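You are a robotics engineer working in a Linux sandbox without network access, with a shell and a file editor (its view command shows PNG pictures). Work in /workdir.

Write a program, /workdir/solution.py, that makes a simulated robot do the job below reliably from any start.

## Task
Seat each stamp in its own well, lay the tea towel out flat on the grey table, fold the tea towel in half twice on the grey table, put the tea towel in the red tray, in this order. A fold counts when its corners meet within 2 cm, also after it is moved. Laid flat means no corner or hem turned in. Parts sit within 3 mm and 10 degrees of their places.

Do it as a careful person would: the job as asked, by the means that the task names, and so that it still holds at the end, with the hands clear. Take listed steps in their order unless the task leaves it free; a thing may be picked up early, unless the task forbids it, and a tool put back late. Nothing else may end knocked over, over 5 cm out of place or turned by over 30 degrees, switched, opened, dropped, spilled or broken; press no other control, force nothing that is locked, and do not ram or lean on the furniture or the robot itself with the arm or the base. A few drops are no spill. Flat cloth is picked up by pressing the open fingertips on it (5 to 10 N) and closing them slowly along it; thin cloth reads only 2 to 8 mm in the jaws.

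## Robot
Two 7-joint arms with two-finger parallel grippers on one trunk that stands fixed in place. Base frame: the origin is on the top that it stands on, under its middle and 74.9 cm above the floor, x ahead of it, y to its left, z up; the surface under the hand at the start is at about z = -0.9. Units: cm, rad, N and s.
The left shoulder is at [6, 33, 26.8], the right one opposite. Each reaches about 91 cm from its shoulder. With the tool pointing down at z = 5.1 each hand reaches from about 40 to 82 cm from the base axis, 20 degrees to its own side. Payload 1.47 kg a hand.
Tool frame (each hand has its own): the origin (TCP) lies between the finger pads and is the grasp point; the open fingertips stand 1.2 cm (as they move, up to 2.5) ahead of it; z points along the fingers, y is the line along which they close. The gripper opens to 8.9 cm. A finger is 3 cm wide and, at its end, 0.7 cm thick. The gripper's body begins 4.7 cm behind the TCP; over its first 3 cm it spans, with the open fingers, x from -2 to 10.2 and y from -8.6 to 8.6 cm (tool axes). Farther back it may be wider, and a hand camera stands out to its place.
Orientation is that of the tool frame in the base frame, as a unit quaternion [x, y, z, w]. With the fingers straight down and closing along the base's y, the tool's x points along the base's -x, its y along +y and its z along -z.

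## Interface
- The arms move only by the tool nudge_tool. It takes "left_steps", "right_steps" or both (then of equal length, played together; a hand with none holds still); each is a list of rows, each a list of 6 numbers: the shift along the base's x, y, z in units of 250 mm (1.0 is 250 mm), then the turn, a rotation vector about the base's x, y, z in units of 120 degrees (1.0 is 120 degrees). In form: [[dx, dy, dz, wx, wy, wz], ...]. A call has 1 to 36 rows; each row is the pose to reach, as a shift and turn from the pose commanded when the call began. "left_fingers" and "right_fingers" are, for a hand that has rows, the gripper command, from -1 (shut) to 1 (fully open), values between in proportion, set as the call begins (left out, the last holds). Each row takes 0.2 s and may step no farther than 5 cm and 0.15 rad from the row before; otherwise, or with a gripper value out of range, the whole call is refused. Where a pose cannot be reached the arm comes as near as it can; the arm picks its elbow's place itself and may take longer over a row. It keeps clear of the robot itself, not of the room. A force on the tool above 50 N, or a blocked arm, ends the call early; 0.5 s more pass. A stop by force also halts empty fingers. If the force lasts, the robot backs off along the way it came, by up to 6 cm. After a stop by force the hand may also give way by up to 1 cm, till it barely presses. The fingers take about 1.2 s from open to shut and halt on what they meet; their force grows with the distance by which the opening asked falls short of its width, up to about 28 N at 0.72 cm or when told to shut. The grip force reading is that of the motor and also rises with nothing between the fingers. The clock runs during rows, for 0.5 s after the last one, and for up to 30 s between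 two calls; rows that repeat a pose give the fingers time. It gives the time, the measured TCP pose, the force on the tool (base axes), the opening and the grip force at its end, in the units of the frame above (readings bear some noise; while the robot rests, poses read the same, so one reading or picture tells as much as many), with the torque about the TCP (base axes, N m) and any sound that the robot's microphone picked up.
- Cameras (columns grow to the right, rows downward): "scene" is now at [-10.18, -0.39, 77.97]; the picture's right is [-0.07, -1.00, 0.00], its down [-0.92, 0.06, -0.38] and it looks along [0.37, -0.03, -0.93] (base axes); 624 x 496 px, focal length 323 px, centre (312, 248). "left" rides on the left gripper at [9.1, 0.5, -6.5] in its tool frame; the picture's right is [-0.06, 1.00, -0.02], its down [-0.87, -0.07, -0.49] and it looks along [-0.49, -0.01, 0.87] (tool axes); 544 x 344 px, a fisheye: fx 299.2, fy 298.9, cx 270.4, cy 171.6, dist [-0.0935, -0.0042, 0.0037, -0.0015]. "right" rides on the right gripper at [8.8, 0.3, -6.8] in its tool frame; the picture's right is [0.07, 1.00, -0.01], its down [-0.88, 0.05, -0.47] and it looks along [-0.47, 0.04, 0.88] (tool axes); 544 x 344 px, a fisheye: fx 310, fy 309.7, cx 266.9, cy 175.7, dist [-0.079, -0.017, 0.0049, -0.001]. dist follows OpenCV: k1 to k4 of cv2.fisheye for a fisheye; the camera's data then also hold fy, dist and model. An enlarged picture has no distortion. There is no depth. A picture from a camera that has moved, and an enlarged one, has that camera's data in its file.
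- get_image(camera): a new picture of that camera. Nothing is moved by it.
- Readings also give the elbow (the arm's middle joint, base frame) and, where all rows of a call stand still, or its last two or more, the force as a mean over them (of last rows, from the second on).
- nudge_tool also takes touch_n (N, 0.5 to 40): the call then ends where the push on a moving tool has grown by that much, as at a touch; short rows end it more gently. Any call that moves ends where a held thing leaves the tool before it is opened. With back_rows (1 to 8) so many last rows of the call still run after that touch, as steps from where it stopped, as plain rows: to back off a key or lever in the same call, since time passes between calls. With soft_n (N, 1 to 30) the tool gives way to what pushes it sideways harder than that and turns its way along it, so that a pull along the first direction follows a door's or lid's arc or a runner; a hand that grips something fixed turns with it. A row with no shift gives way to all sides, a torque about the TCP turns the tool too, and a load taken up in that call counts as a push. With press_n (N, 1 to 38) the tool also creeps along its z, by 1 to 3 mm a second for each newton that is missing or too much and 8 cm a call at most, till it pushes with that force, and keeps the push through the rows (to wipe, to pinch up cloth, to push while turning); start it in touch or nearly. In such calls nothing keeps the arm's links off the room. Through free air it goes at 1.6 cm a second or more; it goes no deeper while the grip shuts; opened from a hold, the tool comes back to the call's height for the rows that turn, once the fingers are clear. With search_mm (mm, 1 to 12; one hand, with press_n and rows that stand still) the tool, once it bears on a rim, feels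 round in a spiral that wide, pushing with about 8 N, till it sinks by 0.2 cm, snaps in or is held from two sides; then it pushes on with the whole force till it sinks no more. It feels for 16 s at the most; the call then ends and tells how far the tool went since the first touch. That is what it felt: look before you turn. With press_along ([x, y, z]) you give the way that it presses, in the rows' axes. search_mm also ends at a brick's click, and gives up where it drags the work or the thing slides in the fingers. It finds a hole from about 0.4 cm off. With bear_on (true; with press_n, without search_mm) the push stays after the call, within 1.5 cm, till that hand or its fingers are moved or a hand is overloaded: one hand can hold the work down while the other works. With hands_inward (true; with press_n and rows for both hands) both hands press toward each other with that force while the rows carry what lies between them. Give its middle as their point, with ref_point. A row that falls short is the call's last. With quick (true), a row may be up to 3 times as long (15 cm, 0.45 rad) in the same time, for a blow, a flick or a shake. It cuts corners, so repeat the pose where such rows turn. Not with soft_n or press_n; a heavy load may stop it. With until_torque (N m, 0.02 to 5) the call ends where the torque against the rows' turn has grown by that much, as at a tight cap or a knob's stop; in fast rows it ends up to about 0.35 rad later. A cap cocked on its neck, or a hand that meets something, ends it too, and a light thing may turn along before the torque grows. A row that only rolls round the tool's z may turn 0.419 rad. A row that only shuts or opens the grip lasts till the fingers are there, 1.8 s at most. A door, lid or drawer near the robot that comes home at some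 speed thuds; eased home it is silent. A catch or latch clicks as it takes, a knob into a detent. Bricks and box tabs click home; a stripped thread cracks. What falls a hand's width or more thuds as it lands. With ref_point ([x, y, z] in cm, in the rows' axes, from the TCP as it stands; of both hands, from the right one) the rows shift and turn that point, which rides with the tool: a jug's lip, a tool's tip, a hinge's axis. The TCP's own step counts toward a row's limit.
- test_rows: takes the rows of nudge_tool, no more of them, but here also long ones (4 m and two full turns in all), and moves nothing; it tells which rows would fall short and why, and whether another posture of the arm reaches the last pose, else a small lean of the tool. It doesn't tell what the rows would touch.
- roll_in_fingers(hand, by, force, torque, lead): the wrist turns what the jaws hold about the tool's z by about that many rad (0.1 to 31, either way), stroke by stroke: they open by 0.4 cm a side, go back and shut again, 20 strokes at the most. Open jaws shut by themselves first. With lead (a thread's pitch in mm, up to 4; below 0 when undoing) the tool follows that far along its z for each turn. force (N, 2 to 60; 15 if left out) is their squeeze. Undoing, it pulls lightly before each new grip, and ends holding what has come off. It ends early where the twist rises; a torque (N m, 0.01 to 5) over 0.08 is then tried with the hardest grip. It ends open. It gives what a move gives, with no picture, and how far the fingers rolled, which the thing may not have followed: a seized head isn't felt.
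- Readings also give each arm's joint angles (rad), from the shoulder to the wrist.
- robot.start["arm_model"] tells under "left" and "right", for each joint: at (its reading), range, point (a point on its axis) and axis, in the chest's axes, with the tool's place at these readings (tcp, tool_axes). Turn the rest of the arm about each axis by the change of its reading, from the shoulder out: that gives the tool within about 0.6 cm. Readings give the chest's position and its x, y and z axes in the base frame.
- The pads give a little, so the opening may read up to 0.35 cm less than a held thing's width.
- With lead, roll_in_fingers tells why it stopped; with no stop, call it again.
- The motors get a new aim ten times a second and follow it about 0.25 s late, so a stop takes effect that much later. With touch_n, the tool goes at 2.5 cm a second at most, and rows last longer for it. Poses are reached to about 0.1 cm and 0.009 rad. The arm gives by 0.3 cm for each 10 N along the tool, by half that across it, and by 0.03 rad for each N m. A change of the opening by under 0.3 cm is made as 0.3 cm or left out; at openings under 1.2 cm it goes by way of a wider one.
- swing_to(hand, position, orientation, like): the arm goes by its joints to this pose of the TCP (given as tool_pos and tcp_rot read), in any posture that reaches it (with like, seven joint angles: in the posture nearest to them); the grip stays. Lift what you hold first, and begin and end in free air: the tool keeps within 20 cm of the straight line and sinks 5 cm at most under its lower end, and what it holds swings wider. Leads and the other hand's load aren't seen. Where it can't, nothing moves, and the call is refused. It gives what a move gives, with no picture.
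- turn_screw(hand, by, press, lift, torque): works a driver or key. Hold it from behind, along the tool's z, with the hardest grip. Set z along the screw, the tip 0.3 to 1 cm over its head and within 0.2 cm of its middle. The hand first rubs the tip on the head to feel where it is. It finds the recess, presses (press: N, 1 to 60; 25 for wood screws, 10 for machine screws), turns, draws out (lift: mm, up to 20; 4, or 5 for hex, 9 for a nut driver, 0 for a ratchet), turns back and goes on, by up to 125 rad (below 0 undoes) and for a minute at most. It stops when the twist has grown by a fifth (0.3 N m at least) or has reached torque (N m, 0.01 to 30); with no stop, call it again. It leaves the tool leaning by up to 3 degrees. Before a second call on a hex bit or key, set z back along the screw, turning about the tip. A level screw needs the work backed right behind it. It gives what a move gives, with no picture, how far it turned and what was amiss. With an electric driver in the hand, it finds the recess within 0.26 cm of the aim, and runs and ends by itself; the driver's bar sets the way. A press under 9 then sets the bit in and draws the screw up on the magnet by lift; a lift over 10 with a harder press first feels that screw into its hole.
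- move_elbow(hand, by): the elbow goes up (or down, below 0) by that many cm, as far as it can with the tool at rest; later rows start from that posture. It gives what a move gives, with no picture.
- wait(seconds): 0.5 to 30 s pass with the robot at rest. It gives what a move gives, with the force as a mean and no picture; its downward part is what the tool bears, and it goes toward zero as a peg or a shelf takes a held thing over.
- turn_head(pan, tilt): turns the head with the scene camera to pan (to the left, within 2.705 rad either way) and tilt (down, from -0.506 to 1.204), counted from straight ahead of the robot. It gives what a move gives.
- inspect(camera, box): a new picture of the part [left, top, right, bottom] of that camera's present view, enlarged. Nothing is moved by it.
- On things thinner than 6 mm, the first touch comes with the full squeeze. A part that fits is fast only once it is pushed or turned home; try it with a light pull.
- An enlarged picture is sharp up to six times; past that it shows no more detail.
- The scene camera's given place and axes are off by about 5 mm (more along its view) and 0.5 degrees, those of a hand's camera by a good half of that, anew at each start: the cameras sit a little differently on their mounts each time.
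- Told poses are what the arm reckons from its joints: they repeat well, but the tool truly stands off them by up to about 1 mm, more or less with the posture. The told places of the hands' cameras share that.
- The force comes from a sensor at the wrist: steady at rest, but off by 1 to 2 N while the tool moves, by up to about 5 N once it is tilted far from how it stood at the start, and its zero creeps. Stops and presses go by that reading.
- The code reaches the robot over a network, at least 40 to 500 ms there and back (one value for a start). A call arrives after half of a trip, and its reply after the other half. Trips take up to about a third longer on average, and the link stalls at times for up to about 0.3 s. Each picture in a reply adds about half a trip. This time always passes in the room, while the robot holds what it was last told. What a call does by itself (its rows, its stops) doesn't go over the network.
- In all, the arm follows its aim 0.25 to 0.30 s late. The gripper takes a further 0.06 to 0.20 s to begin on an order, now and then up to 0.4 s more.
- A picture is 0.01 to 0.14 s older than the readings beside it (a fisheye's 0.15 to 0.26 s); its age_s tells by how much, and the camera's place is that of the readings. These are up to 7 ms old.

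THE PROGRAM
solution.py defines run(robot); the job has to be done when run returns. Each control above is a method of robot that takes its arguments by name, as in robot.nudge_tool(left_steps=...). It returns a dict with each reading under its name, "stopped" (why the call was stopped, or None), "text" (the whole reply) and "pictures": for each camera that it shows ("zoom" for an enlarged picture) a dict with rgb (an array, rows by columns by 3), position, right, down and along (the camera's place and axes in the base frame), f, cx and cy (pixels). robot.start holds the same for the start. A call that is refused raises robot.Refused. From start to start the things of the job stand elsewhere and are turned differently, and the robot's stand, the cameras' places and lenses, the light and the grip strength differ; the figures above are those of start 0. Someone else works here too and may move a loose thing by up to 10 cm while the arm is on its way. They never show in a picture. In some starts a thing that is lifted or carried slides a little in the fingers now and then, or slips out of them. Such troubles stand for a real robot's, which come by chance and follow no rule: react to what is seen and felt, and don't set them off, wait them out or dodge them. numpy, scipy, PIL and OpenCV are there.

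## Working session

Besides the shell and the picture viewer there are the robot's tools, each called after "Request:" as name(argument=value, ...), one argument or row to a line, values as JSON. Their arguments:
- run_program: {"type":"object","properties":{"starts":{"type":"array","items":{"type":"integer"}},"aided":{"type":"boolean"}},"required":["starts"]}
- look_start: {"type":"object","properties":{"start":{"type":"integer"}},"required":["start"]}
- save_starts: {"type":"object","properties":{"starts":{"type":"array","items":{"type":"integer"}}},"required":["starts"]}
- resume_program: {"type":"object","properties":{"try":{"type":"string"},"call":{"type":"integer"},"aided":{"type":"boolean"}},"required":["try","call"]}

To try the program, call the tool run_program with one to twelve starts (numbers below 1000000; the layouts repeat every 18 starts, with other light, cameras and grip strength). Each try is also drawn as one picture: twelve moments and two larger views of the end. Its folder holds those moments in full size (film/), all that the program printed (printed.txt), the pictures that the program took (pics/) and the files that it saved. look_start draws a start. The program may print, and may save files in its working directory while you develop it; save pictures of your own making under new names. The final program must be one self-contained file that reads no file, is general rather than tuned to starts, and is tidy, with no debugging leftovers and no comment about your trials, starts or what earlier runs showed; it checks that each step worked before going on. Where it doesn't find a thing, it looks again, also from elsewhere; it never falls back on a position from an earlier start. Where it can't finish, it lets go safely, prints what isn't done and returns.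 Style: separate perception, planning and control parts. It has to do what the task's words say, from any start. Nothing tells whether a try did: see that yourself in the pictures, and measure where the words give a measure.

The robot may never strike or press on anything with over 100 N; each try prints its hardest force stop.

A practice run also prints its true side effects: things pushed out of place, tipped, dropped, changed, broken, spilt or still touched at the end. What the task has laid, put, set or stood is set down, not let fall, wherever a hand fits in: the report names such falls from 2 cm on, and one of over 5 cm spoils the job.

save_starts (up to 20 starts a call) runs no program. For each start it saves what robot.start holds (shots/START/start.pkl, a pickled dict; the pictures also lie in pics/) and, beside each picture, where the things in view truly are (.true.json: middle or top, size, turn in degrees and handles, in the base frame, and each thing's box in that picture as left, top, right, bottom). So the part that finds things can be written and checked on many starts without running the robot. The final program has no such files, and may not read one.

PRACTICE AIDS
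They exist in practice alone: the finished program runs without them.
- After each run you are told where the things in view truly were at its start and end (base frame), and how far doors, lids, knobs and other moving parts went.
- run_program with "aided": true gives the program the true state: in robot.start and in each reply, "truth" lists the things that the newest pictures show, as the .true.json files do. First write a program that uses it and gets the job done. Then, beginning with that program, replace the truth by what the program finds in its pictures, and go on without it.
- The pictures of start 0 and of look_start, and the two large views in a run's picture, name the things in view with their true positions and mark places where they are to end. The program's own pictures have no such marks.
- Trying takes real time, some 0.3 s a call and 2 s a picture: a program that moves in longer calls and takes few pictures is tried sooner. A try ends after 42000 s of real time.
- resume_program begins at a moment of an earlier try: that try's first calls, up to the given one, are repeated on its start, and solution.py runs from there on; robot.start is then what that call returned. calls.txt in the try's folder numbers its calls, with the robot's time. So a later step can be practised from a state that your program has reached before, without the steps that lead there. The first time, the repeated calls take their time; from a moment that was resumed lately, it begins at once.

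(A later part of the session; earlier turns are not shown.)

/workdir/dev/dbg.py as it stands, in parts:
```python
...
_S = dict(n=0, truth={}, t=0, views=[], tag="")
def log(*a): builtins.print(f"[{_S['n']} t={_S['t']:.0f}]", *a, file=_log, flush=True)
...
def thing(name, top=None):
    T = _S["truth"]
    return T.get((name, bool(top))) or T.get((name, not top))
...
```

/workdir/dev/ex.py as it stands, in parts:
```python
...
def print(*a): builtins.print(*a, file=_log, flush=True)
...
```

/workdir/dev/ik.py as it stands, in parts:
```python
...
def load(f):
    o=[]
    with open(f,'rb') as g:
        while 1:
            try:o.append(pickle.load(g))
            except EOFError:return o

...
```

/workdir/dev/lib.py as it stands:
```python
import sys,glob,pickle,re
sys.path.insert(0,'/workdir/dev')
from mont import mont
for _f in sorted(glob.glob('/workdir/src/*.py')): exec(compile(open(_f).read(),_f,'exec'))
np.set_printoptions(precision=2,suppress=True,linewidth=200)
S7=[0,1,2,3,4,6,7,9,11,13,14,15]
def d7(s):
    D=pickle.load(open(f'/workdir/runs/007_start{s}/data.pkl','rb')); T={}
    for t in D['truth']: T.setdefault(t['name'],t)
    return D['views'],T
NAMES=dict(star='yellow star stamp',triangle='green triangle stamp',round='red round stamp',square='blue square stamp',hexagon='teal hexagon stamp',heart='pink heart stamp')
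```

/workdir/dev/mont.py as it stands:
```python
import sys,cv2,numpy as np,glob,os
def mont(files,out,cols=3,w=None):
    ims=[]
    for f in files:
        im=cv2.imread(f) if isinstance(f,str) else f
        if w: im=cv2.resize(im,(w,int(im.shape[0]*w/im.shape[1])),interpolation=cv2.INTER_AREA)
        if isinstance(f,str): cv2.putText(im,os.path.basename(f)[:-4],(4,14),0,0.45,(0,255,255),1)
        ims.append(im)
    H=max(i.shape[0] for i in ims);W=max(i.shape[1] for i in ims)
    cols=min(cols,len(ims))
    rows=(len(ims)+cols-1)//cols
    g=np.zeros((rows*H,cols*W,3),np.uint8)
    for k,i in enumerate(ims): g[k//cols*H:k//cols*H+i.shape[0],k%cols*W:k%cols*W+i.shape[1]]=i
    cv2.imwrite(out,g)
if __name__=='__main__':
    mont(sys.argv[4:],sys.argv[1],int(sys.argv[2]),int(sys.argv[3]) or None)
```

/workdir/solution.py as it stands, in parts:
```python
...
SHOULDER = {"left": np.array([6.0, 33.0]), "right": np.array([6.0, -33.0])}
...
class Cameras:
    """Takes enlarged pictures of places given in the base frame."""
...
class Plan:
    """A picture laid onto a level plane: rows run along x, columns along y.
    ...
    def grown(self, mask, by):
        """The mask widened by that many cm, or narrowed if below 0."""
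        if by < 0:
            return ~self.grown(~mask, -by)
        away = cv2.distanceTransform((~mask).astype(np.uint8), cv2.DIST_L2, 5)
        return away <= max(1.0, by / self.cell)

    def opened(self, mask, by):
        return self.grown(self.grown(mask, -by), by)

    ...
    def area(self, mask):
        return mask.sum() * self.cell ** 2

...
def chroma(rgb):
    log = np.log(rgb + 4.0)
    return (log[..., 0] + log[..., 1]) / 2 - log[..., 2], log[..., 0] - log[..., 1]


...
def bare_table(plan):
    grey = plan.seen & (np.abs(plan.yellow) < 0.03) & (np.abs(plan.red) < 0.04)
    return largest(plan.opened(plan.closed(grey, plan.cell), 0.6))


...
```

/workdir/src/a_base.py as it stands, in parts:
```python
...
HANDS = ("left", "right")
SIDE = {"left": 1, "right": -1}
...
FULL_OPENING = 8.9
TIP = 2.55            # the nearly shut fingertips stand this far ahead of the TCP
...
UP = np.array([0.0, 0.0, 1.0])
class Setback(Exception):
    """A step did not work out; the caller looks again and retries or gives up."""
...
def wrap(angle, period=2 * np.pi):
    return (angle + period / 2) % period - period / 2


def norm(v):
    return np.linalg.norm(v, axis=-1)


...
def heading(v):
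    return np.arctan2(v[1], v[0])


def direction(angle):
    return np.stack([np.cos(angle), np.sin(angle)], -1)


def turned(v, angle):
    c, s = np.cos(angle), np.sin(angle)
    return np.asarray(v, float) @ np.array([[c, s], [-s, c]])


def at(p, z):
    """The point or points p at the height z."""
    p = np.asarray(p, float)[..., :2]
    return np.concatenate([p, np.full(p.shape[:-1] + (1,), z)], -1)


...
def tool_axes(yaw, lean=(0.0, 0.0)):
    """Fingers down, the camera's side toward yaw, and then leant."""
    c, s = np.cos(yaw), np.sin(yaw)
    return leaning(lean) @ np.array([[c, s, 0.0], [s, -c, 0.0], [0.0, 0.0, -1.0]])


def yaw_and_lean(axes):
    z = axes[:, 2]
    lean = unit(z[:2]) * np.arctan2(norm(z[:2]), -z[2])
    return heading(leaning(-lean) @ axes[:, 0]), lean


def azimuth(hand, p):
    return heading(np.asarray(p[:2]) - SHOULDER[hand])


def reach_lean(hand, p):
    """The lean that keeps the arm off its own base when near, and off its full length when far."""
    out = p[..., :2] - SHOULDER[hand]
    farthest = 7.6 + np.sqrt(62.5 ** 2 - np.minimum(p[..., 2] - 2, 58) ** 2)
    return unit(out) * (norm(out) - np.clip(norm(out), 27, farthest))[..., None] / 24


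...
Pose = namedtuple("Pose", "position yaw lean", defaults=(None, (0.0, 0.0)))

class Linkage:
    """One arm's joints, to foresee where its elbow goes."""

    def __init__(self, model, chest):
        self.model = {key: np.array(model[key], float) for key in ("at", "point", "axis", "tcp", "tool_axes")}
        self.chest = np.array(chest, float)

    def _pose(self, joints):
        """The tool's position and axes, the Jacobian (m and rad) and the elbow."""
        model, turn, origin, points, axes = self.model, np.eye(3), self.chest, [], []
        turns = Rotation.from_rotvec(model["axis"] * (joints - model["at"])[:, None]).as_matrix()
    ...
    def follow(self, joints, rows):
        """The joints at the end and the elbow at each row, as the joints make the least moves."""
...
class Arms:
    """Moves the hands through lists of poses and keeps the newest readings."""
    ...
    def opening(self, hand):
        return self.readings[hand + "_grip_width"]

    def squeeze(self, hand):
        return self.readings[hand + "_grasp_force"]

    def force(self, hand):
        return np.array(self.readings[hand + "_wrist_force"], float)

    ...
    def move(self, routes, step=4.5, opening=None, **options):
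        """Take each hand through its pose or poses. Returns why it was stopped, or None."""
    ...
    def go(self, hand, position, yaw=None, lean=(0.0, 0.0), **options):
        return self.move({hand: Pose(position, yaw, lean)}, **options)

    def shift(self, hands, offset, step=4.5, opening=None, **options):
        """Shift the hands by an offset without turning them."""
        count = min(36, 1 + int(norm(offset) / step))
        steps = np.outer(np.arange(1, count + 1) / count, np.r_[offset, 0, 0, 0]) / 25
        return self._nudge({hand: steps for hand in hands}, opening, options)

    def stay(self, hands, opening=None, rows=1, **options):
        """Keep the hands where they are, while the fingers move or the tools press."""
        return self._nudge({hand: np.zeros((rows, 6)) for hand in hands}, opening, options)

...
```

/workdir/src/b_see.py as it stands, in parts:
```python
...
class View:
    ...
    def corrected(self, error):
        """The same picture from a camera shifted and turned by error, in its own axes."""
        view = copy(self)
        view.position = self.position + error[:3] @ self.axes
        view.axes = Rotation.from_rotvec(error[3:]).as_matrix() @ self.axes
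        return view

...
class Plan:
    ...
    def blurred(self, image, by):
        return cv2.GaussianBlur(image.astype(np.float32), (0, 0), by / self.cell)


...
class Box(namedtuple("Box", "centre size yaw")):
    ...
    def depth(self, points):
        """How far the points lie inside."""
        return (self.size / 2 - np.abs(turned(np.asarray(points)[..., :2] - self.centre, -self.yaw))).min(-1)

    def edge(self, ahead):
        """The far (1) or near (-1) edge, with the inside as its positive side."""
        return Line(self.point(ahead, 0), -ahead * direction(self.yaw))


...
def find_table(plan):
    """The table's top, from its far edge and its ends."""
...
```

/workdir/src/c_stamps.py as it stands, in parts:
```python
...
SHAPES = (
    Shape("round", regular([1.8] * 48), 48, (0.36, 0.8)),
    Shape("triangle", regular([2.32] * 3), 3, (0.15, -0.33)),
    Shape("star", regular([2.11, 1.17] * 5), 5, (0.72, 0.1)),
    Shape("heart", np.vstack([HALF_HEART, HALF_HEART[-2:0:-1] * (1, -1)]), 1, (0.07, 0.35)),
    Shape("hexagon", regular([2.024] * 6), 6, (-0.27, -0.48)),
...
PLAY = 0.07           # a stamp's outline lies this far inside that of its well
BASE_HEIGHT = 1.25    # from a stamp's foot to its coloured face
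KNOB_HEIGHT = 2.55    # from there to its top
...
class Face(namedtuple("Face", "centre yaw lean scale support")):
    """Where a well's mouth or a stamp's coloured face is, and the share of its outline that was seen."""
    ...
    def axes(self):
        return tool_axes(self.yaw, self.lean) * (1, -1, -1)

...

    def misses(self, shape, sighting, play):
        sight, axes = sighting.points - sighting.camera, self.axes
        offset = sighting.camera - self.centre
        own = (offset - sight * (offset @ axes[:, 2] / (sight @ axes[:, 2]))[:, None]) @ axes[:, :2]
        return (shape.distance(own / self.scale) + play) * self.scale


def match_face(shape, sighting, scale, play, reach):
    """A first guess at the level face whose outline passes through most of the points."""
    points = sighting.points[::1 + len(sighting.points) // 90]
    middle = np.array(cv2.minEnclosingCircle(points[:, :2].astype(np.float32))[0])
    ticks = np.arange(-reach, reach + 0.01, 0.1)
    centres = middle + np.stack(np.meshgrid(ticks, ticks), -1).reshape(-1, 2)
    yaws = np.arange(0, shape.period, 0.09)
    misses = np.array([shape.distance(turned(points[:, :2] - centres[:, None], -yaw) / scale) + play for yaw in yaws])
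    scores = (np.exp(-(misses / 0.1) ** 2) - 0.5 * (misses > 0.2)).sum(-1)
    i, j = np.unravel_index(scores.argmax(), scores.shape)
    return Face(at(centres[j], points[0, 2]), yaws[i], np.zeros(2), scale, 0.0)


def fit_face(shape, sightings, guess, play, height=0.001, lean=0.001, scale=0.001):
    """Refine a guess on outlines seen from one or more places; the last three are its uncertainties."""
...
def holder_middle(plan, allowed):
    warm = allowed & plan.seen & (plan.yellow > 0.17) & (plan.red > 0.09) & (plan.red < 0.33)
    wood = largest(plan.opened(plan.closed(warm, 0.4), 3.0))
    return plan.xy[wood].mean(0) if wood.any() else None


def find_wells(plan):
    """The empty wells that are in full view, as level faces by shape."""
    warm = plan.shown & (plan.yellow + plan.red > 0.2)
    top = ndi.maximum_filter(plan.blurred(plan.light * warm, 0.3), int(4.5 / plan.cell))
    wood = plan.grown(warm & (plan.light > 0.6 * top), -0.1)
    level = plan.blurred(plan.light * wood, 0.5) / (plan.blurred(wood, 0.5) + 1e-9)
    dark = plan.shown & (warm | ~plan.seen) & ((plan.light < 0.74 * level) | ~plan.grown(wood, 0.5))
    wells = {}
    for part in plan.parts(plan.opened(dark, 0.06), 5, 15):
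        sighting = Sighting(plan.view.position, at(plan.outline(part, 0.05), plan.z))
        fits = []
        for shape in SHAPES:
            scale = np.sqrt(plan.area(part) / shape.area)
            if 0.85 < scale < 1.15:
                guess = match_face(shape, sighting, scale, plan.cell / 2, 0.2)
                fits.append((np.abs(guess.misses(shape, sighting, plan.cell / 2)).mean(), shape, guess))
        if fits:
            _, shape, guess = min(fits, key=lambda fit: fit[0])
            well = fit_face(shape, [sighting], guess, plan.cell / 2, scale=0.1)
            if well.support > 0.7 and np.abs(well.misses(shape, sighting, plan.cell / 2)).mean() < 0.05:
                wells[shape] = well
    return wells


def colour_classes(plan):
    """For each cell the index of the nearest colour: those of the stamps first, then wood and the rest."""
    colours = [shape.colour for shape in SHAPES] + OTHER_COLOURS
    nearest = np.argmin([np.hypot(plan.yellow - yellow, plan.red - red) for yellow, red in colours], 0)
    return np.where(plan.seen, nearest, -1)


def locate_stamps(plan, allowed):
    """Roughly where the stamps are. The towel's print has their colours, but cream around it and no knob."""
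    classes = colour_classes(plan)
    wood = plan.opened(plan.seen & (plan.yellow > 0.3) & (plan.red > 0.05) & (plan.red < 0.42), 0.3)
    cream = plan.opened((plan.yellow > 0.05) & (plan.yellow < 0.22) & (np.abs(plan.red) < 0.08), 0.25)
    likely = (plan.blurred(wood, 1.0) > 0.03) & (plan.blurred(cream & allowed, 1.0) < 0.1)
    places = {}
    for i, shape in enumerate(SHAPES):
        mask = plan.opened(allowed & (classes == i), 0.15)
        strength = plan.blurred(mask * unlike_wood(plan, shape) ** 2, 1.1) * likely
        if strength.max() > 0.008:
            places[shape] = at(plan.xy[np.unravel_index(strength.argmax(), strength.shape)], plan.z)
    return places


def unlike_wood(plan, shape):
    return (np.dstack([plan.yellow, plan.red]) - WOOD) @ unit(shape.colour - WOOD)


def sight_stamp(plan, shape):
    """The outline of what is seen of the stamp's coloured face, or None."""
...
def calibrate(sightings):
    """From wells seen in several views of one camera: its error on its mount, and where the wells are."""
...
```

```bash
cd /workdir && cat > /tmp/t.py <<'E'
exec(open('/workdir/dev/lib.py').read())
import json
for s in range(18):
    th={}
    for c in ('scene','right','left'):
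        for t in json.load(open(f'shots/{s}/pics/000_{c}.true.json'))['things']: th.setdefault((t['name'],'top' in t),t)
    h=th[('wooden stamp holder',False)];k=h['size'][0]/17
    W=h['centre'][:2]+turned(np.array([[-2.65,y] for y in(-5.35,0,5.35)])*k,np.radians(h['yaw']-90))
    print(s,h['centre'],norm(W-SHOULDER['right']),norm(W-SHOULDER['left']))
st=pickle.load(open('shots/0/start.pkl','rb'));L=Linkage(st['arm_model']['right'],st['chest position'])
for z in (2.5,5,8,12):
    q=np.array([0,-.2,0,2.8,0,.5,0]);o=[]
    for r in (28,26,24,23,22,21,20):
        q,e=L.follow(q,[(np.array([6+r,-33,z]),tool_axes(0))]*4);o.append((r,round(q[3],2),round(e[-1][0],1)))
    print(z,*[f'r{a}: q4 {b} ex {c};' for a,b,c in o])
E
python3 /tmp/t.py
```

```text
0 [33.4, -36.2, 0.4] [24.85 25.15 26.4 ] [77.11 72.99 68.97]
1 [32.7, -39.7, 1.1] [28.23 25.01 22.8 ] [82.79 77.1  71.4 ]
2 [37.9, -35.3, 0.9] [31.79 29.46 28.  ] [80.33 74.96 69.61]
3 [31.7, -38.5, 1.3] [25.37 23.64 23.1 ] [80.24 75.06 69.93]
4 [32.8, -37.4, 1.2] [26.46 24.74 23.96] [79.52 74.64 69.79]
5 [31.3, -43.0, 0.8] [29.   25.01 21.77] [85.65 79.98 74.32]
6 [33.4, -35.4, 1.1] [24.99 24.94 25.96] [76.9  72.36 67.92]
7 [33.4, -39.0, 0.5] [28.03 25.71 24.25] [81.5  76.52 71.55]
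8 [32.5, -41.5, 1.5] [27.27 25.16 24.18] [83.31 78.05 72.84]
9 [31.3, -31.9, 1.0] [23.27 22.72 23.37] [73.88 68.84 63.84]
10 [38.4, -35.7, 0.4] [30.49 29.99 30.34] [79.31 74.76 70.28]
11 [33.3, -38.5, 0.7] [27.7  25.17 23.79] [81.52 75.9  70.31]
12 [32.7, -37.2, 0.7] [25.89 24.46 24.12] [79.21 74.22 69.27]
13 [30.3, -40.1, 0.6] [24.99 22.7  21.61] [81.54 76.21 70.92]
14 [35.5, -37.3, 0.8] [28.87 27.4  26.79] [80.19 75.44 70.73]
15 [31.9, -34.7, 0.5] [23.61 23.34 24.26] [76.08 71.3  66.59]
16 [33.4, -39.8, 1.1] [29.53 26.03 23.27] [83.14 77.76 72.37]
17 [30.3, -33.6, 1.2] [23.01 21.86 21.81] [75.15 70.3  65.46]
2.5 r28: q4 2.92 ex 7.1; r26: q4 2.99 ex 5.1; r24: q4 3.06 ex 2.9; r23: q4 3.09 ex 1.7; r22: q4 3.13 ex 0.4; r21: q4 3.16 ex -1.1; r20: q4 3.19 ex -2.7;
5 r28: q4 2.92 ex 3.7; r26: q4 2.98 ex 1.4; r24: q4 3.05 ex -1.2; r23: q4 3.08 ex -2.6; r22: q4 3.12 ex -4.2; r21: q4 3.15 ex -5.8; r20: q4 3.18 ex -7.6;
8 r28: q4 2.9 ex 0.1; r26: q4 2.96 ex -2.4; r24: q4 3.02 ex -5.2; r23: q4 3.05 ex -6.7; r22: q4 3.09 ex -8.3; r21: q4 3.12 ex -10.0; r20: q4 3.15 ex -11.8;
12 r28: q4 2.85 ex -3.6; r26: q4 2.91 ex -6.2; r24: q4 2.97 ex -8.9; r23: q4 2.99 ex -10.4; r22: q4 3.02 ex -11.8; r21: q4 3.05 ex -13.3; r20: q4 3.08 ex -14.8;
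```

```bash
cd /workdir && python3 - <<'E'
s=open('src/a_base.py').read()
s=s.replace('''    farthest = 7.6''','''    nearest = np.interp(p[..., 2], (5, 17), (24, 30))
    farthest = 7.6''').replace("np.clip(norm(out), 27, farthest)","np.clip(norm(out), nearest, farthest)")
s=s.replace('''

class Linkage:''','''

def exact_pose(hand, position, axes):
    """The pose that gives the tool just these axes, whatever lean its reach would add."""
    yaw, lean = yaw_and_lean(axes)
    return Pose(position, yaw, lean - reach_lean(hand, position))


class Linkage:''')
open('src/a_base.py','w').write(s)
s=open('src/c_stamps.py').read()
old=s[s.index("def locate_stamps"):s.index("def unlike_wood")]
new='''def find_stamps(plan, allowed, scale):
    """The stamps in a wide view. The towel's print has their colours, but cream around it and no knob."""
    classes = colour_classes(plan)
    wood = plan.opened(plan.seen & (plan.yellow > 0.27) & (plan.red > 0.05) & (plan.red < 0.42), 0.3)
    cream = plan.opened((plan.yellow > 0.05) & (plan.yellow < 0.22) & (np.abs(plan.red) < 0.08), 0.25)
    likely = (plan.blurred(wood, 1.0) > 0.03) & (plan.blurred(cream & allowed, 1.0) < 0.15)
    stamps = {}
    for i, shape in enumerate(SHAPES):
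        mask = plan.opened(allowed & (classes == i), 0.15)
        strength = plan.blurred(mask * unlike_wood(plan, shape) ** 2, 1.1) * likely
        place = at(plan.xy[np.unravel_index(strength.argmax(), strength.shape)], plan.z)
        sighting = sight_stamp(Plan(plan.view, place, 3.5, 0.04, plan.grey, False), shape)
        if strength.max() > 0.008 and sighting:
            face = fit_face(shape, [sighting], match_face(shape, sighting, scale, PLAY, 0.8), PLAY, lean=0.1, scale=0.03)
            if face.support > 0.2:
                stamps[shape] = face
    return stamps


'''
s=s.replace(old,new)
open('src/c_stamps.py','w').write(s)
E
cat > src/f_plan.py <<'E'
# ======================================================================================
# Planning
# ======================================================================================

CAMERA = np.array([9.0, 0.0, -6.7])       # about where a hand's camera sits in its tool frame
GRASP_HEIGHT = TIP + 0.55                 # of the TCP over a stamp's face


def viewpoint(hand, target, distance, slant, yaw=0.0, lean=(0.0, 0.0)):
    """The pose from which the hand's camera sees the target, slant rad off the fingers' direction."""
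    sight = CAMERA + distance * np.array([-np.sin(slant), 0.0, np.cos(slant)])
    position = target - tool_axes(yaw, lean) @ sight
    for _ in range(6):
        position = (position + target - tool_axes(yaw, lean + reach_lean(hand, position)) @ sight) / 2
    return Pose(position, yaw, lean)


def free_spot(plan, free, near):
    """A point with free table all around it, close to near."""
    room = np.minimum(ndi.distance_transform_edt(free) * plan.cell, 6) - 0.1 * norm(plan.xy - near)
    return plan.xy[np.unravel_index(room.argmax(), room.shape)]


class Hold(namedtuple("Hold", "hand offset axes")):
    """The tool's position and axes as seen from the face of the stamp that it holds."""

    def pose(self, face, rise=0.0):
        """The tool's pose that has the stamp at face, or so much above it."""
        return exact_pose(self.hand, face.centre + face.axes @ (self.offset + rise * UP), face.axes @ self.axes)

    def face(self, position, axes, scale):
        """Where the stamp is while the tool stands so."""
        own = axes @ self.axes.T
        return Face(position - own @ self.offset, *yaw_and_lean(own * (1, -1, -1)), scale, 0.0)


def plan_hold(hand, shape, stamp, well):
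    """How to hold the stamp so that the wrist turns least, and which of its like yaws counts."""
    turn = wrap(well.yaw - stamp.yaw, shape.period)
    yaw = turn - np.clip(turn, -1.6, 1.6)
    lean = direction(yaw) * (direction(yaw) @ reach_lean(hand, well.centre))
    hold = Hold(hand, GRASP_HEIGHT * UP, well.axes.T @ tool_axes(yaw, well.lean + lean))
    return hold, stamp._replace(yaw=well.yaw - turn)


def low_detour(start, goal, knobs):
    """The turning point of a short way that takes a stamp past all knobs, or None."""
    ticks = np.arange(-12, 12.1, 1.0)
    turns = (start + goal) / 2 + np.stack(np.meshgrid(ticks, ticks), -1).reshape(-1, 2)
    turns = turns[turns[:, 0] >= min(start[0], goal[0])]
    shares = np.linspace(0, 1, 30)[:, None, None]
    ways = np.concatenate([start + (turns - start) * shares, goal + (turns - goal) * shares])
    room = np.min([np.full(len(turns), 4.4)] + [norm(ways - knob).min(0) for knob in knobs], 0)
    best = np.argmax(room - 0.02 * (norm(turns - start) + norm(turns - goal)))
    return turns[best] if room[best] > 3.6 else None


E
cat > src/h_job.py <<'E'
# ======================================================================================
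# The job: getting to know the workplace
# ======================================================================================

class Bench:
    """The robot at its table, and what it has found out about both."""

    def __init__(self, robot):
        self.arms = Arms(robot)
        self.cameras = Cameras(self.arms)
        self.table = None     # its outline
        self.board = None     # the outline of the board under the stamp holder
        self.z = 0.0          # the table's height

    def over(self, p, height):
        return at(p, self.z + height)

    def park(self, hands=HANDS):
        self.arms.move({hand: Pose(self.over((46, 30 * SIDE[hand]), 24), 0.6 * SIDE[hand]) for hand in hands})

    def overview(self, camera="scene"):
        return self.cameras.plan(camera, self.over((38, 0), 0), np.array([34, 70]), 0.25)

    def get_to_know(self):
        self.park()
        plan = self.overview()
        bare = bare_table(plan)
        if plan.area(bare) < 1000:
            raise Setback("the table is not in sight")
        self.table = find_table(plan)
        self.arms.wall = self.table.edge(-1)
        holder = holder_middle(plan, self.table.depth(plan.xy) > 1)
        if holder is not None:
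            bare &= np.abs(plan.xy[..., 1] - holder[1]) > 13
        spot = free_spot(plan, bare, (28, -14))
        for hand in HANDS:
            own = self.overview(hand)
            where = plan.grown(bare, -3) & own.seen & (own.light > 0.7 * np.median(own.light[bare & own.seen]))
            self.cameras.greys[hand] = tuple(np.median(chroma(own.rgb[where]), 1))
        self._feel_table("right", spot)

    def _feel_table(self, hand, spot):
        arms = self.arms
        arms.move({hand: [Pose(self.over(spot, height), azimuth(hand, spot)) for height in (14, TIP + 1.5)]}, opening=0)
        if not arms.shift([hand], -4 * UP, step=0.2, touch_n=3):
            raise Setback("the table was not felt")
        self.z = (arms.position(hand) + TIP * arms.axes(hand)[:, 2])[2]
        arms.go(hand, self.over(spot, 14))


# ======================================================================================
# The job: the stamps
# ======================================================================================

class Stamps:
    """Seats each stamp in its well, with the right hand."""

    HAND = "right"

    def __init__(self, bench):
        self.bench, self.arms, self.cameras = bench, bench.arms, bench.cameras
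        self.holder = None    # its top face
        self.wells = {}
        self.seated = set()

    def run(self):
        self._measure_holder()
        failures = dict.fromkeys(SHAPES, 0)
        while max(failures.values()) < 5:
            stamps = self._survey()
            empty = self._look_at_wells()
            self.seated = {shape for shape in self.seated if shape not in empty}
            waiting = [shape for shape in stamps if shape in self.wells and shape not in self.seated]
            if not waiting:
                break
            shape, knobs = self._choose(waiting, stamps, empty, failures)
            try:
                self._seat(shape, self._pick(shape, stamps[shape]), knobs)
                self.seated.add(shape)
            except Setback:
                failures[shape] += 1
            self._let_go()
        if len(self.seated) < len(SHAPES):
            raise Setback("not seated: " + ", ".join(shape.name for shape in SHAPES if shape not in self.seated))

    def _view(self, target, distance, slant, reach, cell, yaw=0.0, lean=(0.0, 0.0), opening=FULL_OPENING):
        self.arms.move({self.HAND: viewpoint(self.HAND, target, distance, slant, yaw, lean)}, opening=opening)
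        return self.cameras.plan(self.HAND, target, reach, cell)

    def _wide_views(self, first):
        """Plans of the table around first and then of the rest of it, with the cells that lie on it."""
        for target in (first, (32, -35), (48, -15), (48, -52), (28, -12), (25, -52), (42, 8)):
            plan = self._view(self.bench.over(target, 2), 36, 0.36, np.array([17, 23]), 0.1)
            yield plan, self.bench.table.depth(plan.xy) > -1

    def _measure_holder(self):
        """See the wells from all sides; that tells where they are and how the camera sits."""
        plan = self.bench.overview()
        middle = holder_middle(plan, self.bench.table.depth(plan.xy) > 1)
        for plan, on_table in self._wide_views((40, -35) if middle is None else middle):
            middle = holder_middle(plan, on_table)
            if middle is None:
                continue
            sightings = []
            for distance, yaw, lean in ((25, -1.7, (0, 0)), (22, 0, (0, 0.45)), (19, 0, (0, 0)), (32, 0, (-0.4, 0)),
                                        (22, 0, (0, -0.45)), (25, 1.7, (0, 0))):
                close = self._view(self.bench.over(middle, 2), distance, 0.35, 10.5, 0.04, yaw, lean)
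                sightings.append((close.view, find_wells(close)))
            if sum(len(wells) > 2 for _, wells in sightings) < 4:
                continue
            error, places, misfit = calibrate(sightings)
            if misfit < 2:
                self.cameras.errors[self.HAND] = error
                self.holder = holder_face(places, sightings, error)
                return
        raise Setback("the stamp holder was not found")

    def _survey(self):
        stamps = {}
        for plan, on_table in self._wide_views(self.holder.centre[:2] + 11 * direction(self.holder.yaw)):
            middle = holder_middle(plan, on_table)
            if not stamps and middle is not None and norm(middle - self.holder.centre[:2]) > 3:
                self.holder = self.holder._replace(centre=at(middle, self.holder.centre[2]))
            stamps = {**find_stamps(plan, on_table, self.holder.scale), **stamps}
            if all(shape in stamps or shape in self.seated for shape in SHAPES):
                break
        return stamps

    def _look_at_wells(self):
        wells = find_wells(self._view(self.holder.centre, 22, 0.3, 10.5, 0.04), self.holder)
        self.wells.update(wells)
        return wells

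    def _choose(self, waiting, stamps, empty, failures):
        """The next stamp, best one for a near well that can be carried low, and the knobs in its way."""
        def knobs(shape):
            faces = {**stamps, **{other: self.wells[other] for other in self.seated}}
            return [face.centre[:2] for other, face in faces.items() if other is not shape]

        def trouble(shape):
            well = self.wells[shape].centre
            hemmed_in = low_detour(stamps[shape].centre[:2], well[:2], knobs(shape)) is None
            ahead, aside = (well - self.holder.centre) @ self.holder.axes[:, :2]
            return failures[shape], shape not in empty, hemmed_in, ahead + 0.3 * abs(aside)

        shape = min(waiting, key=trouble)
        return shape, knobs(shape)

    def _pick(self, shape, stamp):
        """Look at the stamp from above and from the side, and take it by its knob."""
        arms, hand, scale = self.arms, self.HAND, self.holder.scale
        hold, stamp = plan_hold(hand, shape, stamp, self.wells[shape])
        above = sight_stamp(self._view(stamp.centre, 16, 0.2, 3.5, 0.02, hold.pose(stamp).yaw, opening=3.4), shape)
        if above is None:
            raise Setback("the stamp has gone")
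        seen = fit_face(shape, [above], match_face(shape, above, scale, PLAY, 0.5), PLAY, height=0.5, lean=0.1)
        seen = seen._replace(yaw=stamp.yaw + wrap(seen.yaw - stamp.yaw, shape.period))
        arms.move({hand: hold.pose(seen._replace(lean=np.zeros(2)), 3.6)})
        aside = sight_stamp(self.cameras.plan(hand, seen.centre, 3.2, 0.02), shape)
        stamp = aside and fit_face(shape, [above, aside], seen, PLAY, height=0.5, lean=0.3, scale=0.01)
        if not stamp or min(np.mean(np.abs(stamp.misses(shape, s, PLAY)) < 0.05) for s in (above, aside)) < 0.25:
            raise Setback("the stamp has moved")
        if norm(stamp.lean) < 0.1:
            stamp = fit_face(shape, [above, aside], stamp._replace(lean=np.zeros(2)), PLAY, height=0.5, scale=0.01)
        arms.move({hand: hold.pose(stamp, 2.9)}, step=2)
        if arms.move({hand: hold.pose(stamp)}, step=0.5, touch_n=5):
            raise Setback("the fingers met something")
        arms.stay([hand], 0)
        self._check_hold()
        return hold

    def _check_hold(self):
        if not 0.9 < self.arms.opening(self.HAND) < 2.2:
            raise Setback("the stamp is not in the fingers")

    def _held_face(self, hold):
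        return hold.face(self.arms.position(self.HAND), self.arms.axes(self.HAND), self.holder.scale)

    def _seen_hold(self, shape, hold, height):
        """How the stamp sits in the fingers now; height is the uncertainty of its height."""
        expected = self._held_face(hold)
        sighting = sight_stamp(self.cameras.plan(self.HAND, expected.centre, 3.2, 0.02), shape)
        face = sighting and fit_face(shape, [sighting], expected, PLAY, height=height, lean=0.01, scale=0.01)
        if not face or face.support < 0.15:
            raise Setback("the stamp has shifted in the fingers")
        return Hold(self.HAND, (self.arms.position(self.HAND) - face.centre) @ face.axes,
                    face.axes.T @ self.arms.axes(self.HAND))

    def _carry(self, hold, well, knobs):
        """Take the stamp to just over its well, as low as the other stamps allow."""
        start, rise = self._held_face(hold), BASE_HEIGHT * well.scale + 0.8
        turn = low_detour(start.centre[:2], well.centre[:2], knobs)
        z = max(well.centre[2] + rise, start.centre[2] + 1.2) + (KNOB_HEIGHT * well.scale + 0.5 if turn is None else 0)
        way = [start._replace(centre=at(start.centre, z), lean=well.lean), well._replace(centre=at(well.centre, z))]
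        if turn is not None:
            way.insert(1, well._replace(centre=at(turn, z)))
        self.arms.move({self.HAND: [hold.pose(start, 0.7)] + [hold.pose(face) for face in way] + [hold.pose(well, rise)]},
                       step=1.8)
        self._check_hold()

    def _seat(self, shape, hold, knobs):
        arms, hand, well = self.arms, self.HAND, self.wells[shape]
        on_rim = BASE_HEIGHT * well.scale
        self._carry(hold, well, knobs)
        seen = self._seen_hold(shape, hold, 0.02)
        log("HOLD", shape.name, (seen.offset - hold.offset) @ hold.axes, np.degrees(Rotation.from_matrix(hold.axes.T @ seen.axes).as_rotvec()))
        for attempt in range(3):
            arms.move({hand: hold.pose(well, -0.3)}, step=0.2, touch_n=3)
            f = self._held_face(hold); depth = on_rim - (f.centre - well.centre) @ well.up
            log("DOWN", shape.name, attempt, round(depth, 2), f.centre - well.centre, arms.force(hand), arms.opening(hand))
            if depth < 0.5 and attempt:
                r = arms.stay([hand], rows=2, press_n=6, search_mm=4, press_along=[0, 0, -1])
                f = self._held_face(hold); depth = on_rim - (f.centre - well.centre) @ well.up
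                log("SEARCH", round(depth, 2), f.centre - well.centre, r, arms.readings["text"].split("\n")[-1])
            if depth > 0.5:
                return
            arms.move({hand: hold.pose(well, on_rim + 0.4)})
            hold = self._seen_hold(shape, hold, 0.02)
            arms.move({hand: hold.pose(well, on_rim + 0.4)})
        raise Setback("the stamp does not go in")

    def _let_go(self):
        """Set down what is still held, open and rise."""
        arms, hand = self.arms, self.HAND
        if arms.squeeze(hand) > 2 and arms.opening(hand) > 0.5 and arms.force(hand)[2] < 1.5:
            arms.shift([hand], -7 * UP, step=0.3, touch_n=3)
        arms.stay([hand], 3.0)
        arms.go(hand, arms.position(hand) + 4 * UP, step=2)


E
cat > dev/e12.py <<'E'
def run(robot):
    b = Bench(robot); b.get_to_know(); t = thing("grey table", 1); log("table z err", b.z - t["top"][2], b.cameras.greys)
    s = Stamps(b)
    m0 = s._measure_holder
    def m():
        m0(); h = thing("wooden stamp holder"); e = b.cameras.errors["right"]; log("CAL", e[:3], np.degrees(e[3:]), "holder err", s.holder.centre - h["centre"] - UP * h["size"][2] / 2, "scale", round(s.holder.scale / h["size"][0] * 17, 3), "tilt", np.degrees(s.holder.lean), h["tilt"], "yaw", round(np.degrees(s.holder.yaw) - h["yaw"] + 90, 1))
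    s._measure_holder = m
    p0 = s._pick
    def p(shape, stamp):
        _S["tag"] = shape.name; t = thing(NAMES[shape.name]); h = p0(shape, stamp); f = s._held_face(h)
        log("PICK", shape.name, "err", f.centre + f.up * (1.9 - BASE_HEIGHT) * f.scale - t["centre"], "tilt", round(np.degrees(norm(f.lean))), t["tilt"], b.arms.opening("right"), b.arms.squeeze("right"), b.arms.force("right")); return h
    s._pick = p
    s.run(); log("DONE")
E
python3 - <<'E'
s=open('/workdir/src/c_stamps.py').read()
s=s.replace('''def find_wells(plan):
    """The empty wells that are in full view, as level faces by shape."""''','''def find_wells(plan, holder=None):
    """The empty wells that are in full view, by shape: in the holder's top if that is known, else level."""''')
s=s.replace('''            _, shape, guess = min(fits, key=lambda fit: fit[0])
''','''            _, shape, guess = min(fits, key=lambda fit: fit[0])
            if holder:
                guess = guess._replace(centre=holder.meet(sighting.camera, guess.centre), lean=holder.lean)
''')
old=s[s.index("    def misses(self"):s.index("def match_face")]
s=s.replace(old,'''    def meet(self, camera, points):
        """Where the lines of sight through the points meet the face's plane."""
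        sight, up = points - camera, self.up
        return camera + sight * ((self.centre - camera) @ up / (sight @ up))[..., None]

    def misses(self, shape, sighting, play):
        own = (self.meet(*sighting) - self.centre) @ self.axes[:, :2]
        return (shape.distance(own / self.scale) + play) * self.scale


''')
s+='''def holder_face(places, sightings, error):
    """The holder's top, through the mouths of its wells."""
    points = np.array(list(places.values()))
    lengthwise, _, normal = np.linalg.svd(points - points.mean(0))[2]
    scales = [well.scale * (view.corrected(error).position - places[shape])[2] / (view.position - well.centre)[2]
              for view, wells in sightings for shape, well in wells.items() if shape in places]
    yaw = wrap(heading(lengthwise) + np.pi / 2, np.pi)
    return Face(points.mean(0), yaw, -normal[:2] / normal[2], np.median(scales), 1.0)


'''
open('/workdir/src/c_stamps.py','w').write(s)
s=open('/workdir/dev/dbg.py').read()
s+='''
NAMES=dict(star='yellow star stamp',triangle='green triangle stamp',round='red round stamp',square='blue square stamp',hexagon='teal hexagon stamp',heart='pink heart stamp')
def _sb(self, *a):
    Exception.__init__(self, *a); log("SETBACK", *a, [f.name for f in traceback.extract_stack()[-4:-1]])
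Setback.__init__ = _sb
'''
open('/workdir/dev/dbg.py','w').write(s)
E
cat > dev/b.sh <<'E'
cd /workdir; cat src/*.py dev/dbg.py "$@" > solution.py && python3 -c "
import ast;ast.parse(open('solution.py').read())"; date
E
sh dev/b.sh dev/e12.py
```

```text
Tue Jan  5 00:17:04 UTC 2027
```

Request:
run_program(
  starts=[3,5,13,14],
  aided=true,
)

```text
start 3: the program crashed; ended at 253 s after 185 calls; force stops 0; side effects: the hand isn't clear of block triangle; picture: runs/019_start3/film.png
truly, at the start (base frame, cm): yellow star stamp middle [42.0, -31.4, 2.3], turned 24.0 degrees; green triangle stamp middle [45.5, -36.9, 2.3], turned -91.0 degrees; red round stamp middle [42.4, -50.4, 2.0], turned -88.0 degrees; blue square stamp middle [41.7, -42.7, 2.3], turned 169.0 degrees; teal hexagon stamp middle [51.8, -30.4, 2.3], turned -17.0 degrees; pink heart stamp middle [49.0, -47.4, 2.3], turned 177.0 degrees; tea towel middle [38.0, -3.7, 1.7], its own corners [[25.7, -9.8, -0.1], [41.3, -8.3, -0.1], [44.9, 5.1, -0.1], [31.4, 1.8, 0.3]], 26% lying open; grey table top [17.4, -5.0, -0.2], turned -89.0 degrees; red tray top [36.5, 29.9, 0.2], turned -86.0 degrees; grey project board middle [38.0, -38.6, 0.3], turned 89.0 degrees; wooden stamp holder middle [31.7, -38.5, 1.3], turned 89.0 degrees; red tray middle [36.5, 29.9, 1.3], turned 94.0 degrees
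truly, at the end (base frame, cm): yellow star stamp middle [28.8, -43.7, 3.0], turned 17.0 degrees; green triangle stamp middle [29.2, -38.0, 3.0], turned -31.0 degrees; red round stamp middle [29.0, -33.0, 3.0], turned -90.0 degrees; blue square stamp middle [34.4, -44.1, 3.2], turned 179.0 degrees; teal hexagon stamp middle [34.4, -38.5, 3.2], turned -31.0 degrees; pink heart stamp middle [34.8, -33.1, 3.2], turned 88.0 degrees; tea towel middle [38.0, -3.7, 1.7], its own corners [[25.7, -9.8, -0.1], [41.3, -8.3, -0.1], [44.9, 5.1, -0.1], [31.4, 1.8, 0.3]], 26% lying open; grey table top [17.4, -5.0, -0.2], turned -89.0 degrees; red tray top [36.5, 29.9, 0.2], turned -86.0 degrees; wooden stamp holder middle [31.8, -38.5, 1.3], turned 89.0 degrees; grey project board middle [38.1, -38.7, 0.3], turned 89.0 degrees; red tray middle [36.5, 29.9, 1.3], turned 94.0 degrees; dauber middle [42.8, 68.6, 2.5], turned -89.0 degrees
Traceback (most recent call last):
  File "solution.py", line 1130, in run
    s.run(); log("DONE")
    ~~~~~^^
  File "solution.py", line 917, in run
    raise Setback("not seated: " + ", ".join(shape.name for shape in SHAPES if shape not in self.seated))
<run_path>.Setback: not seated: triangle

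start 5: the program crashed; ended at 372 s after 223 calls; force stops 0; side effects: pressed on light switch rocker1 with the arm or base; picture: runs/019_start5/film.png
truly, at the start (base frame, cm): yellow star stamp middle [42.9, -33.9, 1.7], turned 98.0 degrees; green triangle stamp middle [46.4, -44.1, 1.7], turned -27.0 degrees; red round stamp middle [44.5, -38.9, 1.7], turned 155.0 degrees; blue square stamp middle [51.3, -44.1, 1.7], turned 30.0 degrees; teal hexagon stamp middle [52.2, -35.2, 1.7], turned 96.0 degrees; pink heart stamp middle [54.3, -46.7, 1.7], turned -57.0 degrees; tea towel middle [31.9, -6.5, 0.9], its own corners [[17.9, -12.1, -0.9], [33.5, -11.4, -0.8], [42.2, 0.8, -0.9], [24.5, -0.9, -0.7]], 26% lying open; grey table top [18.4, -6.3, -0.9], turned -90.0 degrees; red tray top [38.6, 23.5, -0.5], turned -103.0 degrees; wooden stamp holder middle [31.3, -43.0, 0.8], turned 105.0 degrees; grey project board middle [38.4, -41.1, -0.4], turned 105.0 degrees; red tray middle [38.6, 23.5, 0.6], turned 77.0 degrees
truly, at the end (base frame, cm): yellow star stamp middle [29.4, -49.6, 2.7], turned 104.0 degrees; green triangle stamp middle [28.0, -43.1, 3.1], turned -15.0 degrees; red round stamp middle [26.5, -38.5, 2.4], turned 145.0 degrees; blue square stamp middle [34.9, -48.1, 2.7], turned 15.0 degrees; teal hexagon stamp middle [33.5, -42.6, 2.5], turned 104.0 degrees; pink heart stamp middle [32.5, -36.3, 3.2], turned 129.0 degrees; tea towel middle [31.9, -6.5, 0.9], its own corners [[17.9, -12.1, -0.9], [33.5, -11.4, -0.8], [42.2, 0.8, -0.9], [24.5, -0.9, -0.7]], 26% lying open; grey table top [18.4, -6.3, -0.9], turned -90.0 degrees; red tray top [38.6, 23.5, -0.5], turned -103.0 degrees; wooden stamp holder middle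 [30.8, -43.3, 0.6], turned 105.0 degrees; grey project board middle [37.8, -41.0, -0.4], turned 105.0 degrees; red tray middle [38.6, 23.5, 0.6], turned 77.0 degrees; dauber middle [44.9, 66.9, 1.7], turned -90.0 degrees
Traceback (most recent call last):
  File "solution.py", line 1130, in run
    s.run(); log("DONE")
    ~~~~~^^
  File "solution.py", line 917, in run
    raise Setback("not seated: " + ", ".join(shape.name for shape in SHAPES if shape not in self.seated))
<run_path>.Setback: not seated: triangle

start 13: the program ran to its end; ended at 246 s after 157 calls; force stops 0; side effects: none; picture: runs/019_start13/film.png
truly, at the start (base frame, cm): yellow star stamp middle [49.1, -45.7, 1.8], turned 59.0 degrees; green triangle stamp middle [54.8, -34.2, 1.3], turned 81.0 degrees; red round stamp middle [42.9, -51.0, 1.7], turned -143.0 degrees; blue square stamp middle [47.1, -37.9, 1.8], turned 73.0 degrees; teal hexagon stamp middle [44.0, -32.1, 1.8], turned 153.0 degrees; pink heart stamp middle [42.3, -38.6, 1.8], turned 48.0 degrees; tea towel middle [35.1, -4.3, 1.5], its own corners [[21.5, -7.3, -0.6], [34.2, -10.3, -0.6], [43.0, 4.0, -0.6], [28.8, -4.9, 4.6]], 20% lying open; grey table top [21.9, -3.3, -0.7], turned -95.0 degrees; red tray top [45.7, 23.0, -0.3], turned -87.0 degrees; wooden stamp holder middle [30.3, -40.1, 0.6], turned 90.0 degrees; grey project board middle [37.4, -40.1, -0.2], turned 90.0 degrees; red tray middle [45.7, 23.0, 0.9], turned 93.0 degrees
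truly, at the end (base frame, cm): yellow star stamp middle [27.4, -45.7, 2.5], turned 91.0 degrees; green triangle stamp middle [27.0, -40.0, 2.5], turned 90.0 degrees; red round stamp middle [27.5, -34.5, 2.5], turned 57.0 degrees; blue square stamp middle [33.2, -45.7, 2.5], turned 91.0 degrees; teal hexagon stamp middle [33.1, -40.0, 2.5], turned 150.0 degrees; pink heart stamp middle [33.2, -34.5, 2.5], turned 92.0 degrees; tea towel middle [35.1, -4.3, 1.5], its own corners [[21.5, -7.3, -0.6], [34.2, -10.3, -0.6], [43.0, 4.0, -0.6], [28.8, -4.9, 4.6]], 20% lying open; grey table top [21.9, -3.3, -0.7], turned -95.0 degrees; red tray top [45.7, 23.0, -0.3], turned -87.0 degrees; wooden stamp holder middle [30.3, -40.1, 0.6], turned 90.0 degrees; grey project board middle [37.4, -40.1, -0.2], turned 90.0 degrees; red tray middle [45.7, 23.0, 0.9], turned 93.0 degrees; dauber middle [54.8, 67.3, 1.9], turned -95.0 degrees

start 14: the program crashed; ended at 303 s after 207 calls; force stops 0; side effects: none; picture: runs/019_start14/film.png
truly, at the start (base frame, cm): yellow star stamp middle [52.0, -43.4, 1.9], turned 55.0 degrees; green triangle stamp middle [57.9, -30.7, 1.6], turned -86.0 degrees; red round stamp middle [47.4, -36.3, 1.9], turned 131.0 degrees; blue square stamp middle [44.8, -45.6, 1.9], turned 125.0 degrees; teal hexagon stamp middle [44.6, -25.6, 1.6], turned -101.0 degrees; pink heart stamp middle [59.1, -43.7, 1.3], turned -51.0 degrees; tea towel middle [37.9, -5.7, 1.8], its own corners [[24.2, -10.5, -0.4], [37.0, -12.1, -0.4], [45.7, 2.8, -0.4], [30.7, -5.2, 2.7]], 21% lying open; grey table top [20.7, -3.6, -0.5], turned -87.0 degrees; red tray top [42.4, 28.7, -0.1], turned -81.0 degrees; wooden stamp holder middle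 [35.5, -37.3, 0.8], turned 93.0 degrees; grey project board middle [42.2, -36.9, 0.0], turned 93.0 degrees; red tray middle [42.4, 28.7, 1.0], turned 99.0 degrees
truly, at the end (base frame, cm): yellow star stamp middle [33.3, -42.3, 2.5], turned 21.0 degrees; green triangle stamp middle [33.3, -37.0, 2.5], turned -27.0 degrees; red round stamp middle [32.8, -32.5, 2.5], turned 135.0 degrees; blue square stamp middle [38.3, -42.1, 2.5], turned 94.0 degrees; teal hexagon stamp middle [38.0, -37.2, 2.5], turned -86.0 degrees; pink heart stamp middle [37.8, -32.2, 2.5], turned 93.0 degrees; tea towel middle [37.9, -5.7, 1.8], its own corners [[24.2, -10.5, -0.4], [37.0, -12.1, -0.4], [45.7, 2.8, -0.4], [30.7, -5.2, 2.7]], 21% lying open; grey table top [20.7, -3.6, -0.5], turned -87.0 degrees; red tray top [42.4, 28.7, -0.1], turned -81.0 degrees; wooden stamp holder middle [35.6, -37.3, 0.8], turned 94.0 degrees; grey project board middle [42.2, -36.9, 0.0], turned 93.0 degrees; red tray middle [42.4, 28.7, 1.0], turned 99.0 degrees
Traceback (most recent call last):
  File "solution.py", line 1130, in run
    s.run(); log("DONE")
    ~~~~~^^
  File "solution.py", line 917, in run
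    raise Setback("not seated: " + ", ".join(shape.name for shape in SHAPES if shape not in self.seated))
<run_path>.Setback: not seated: triangle
```

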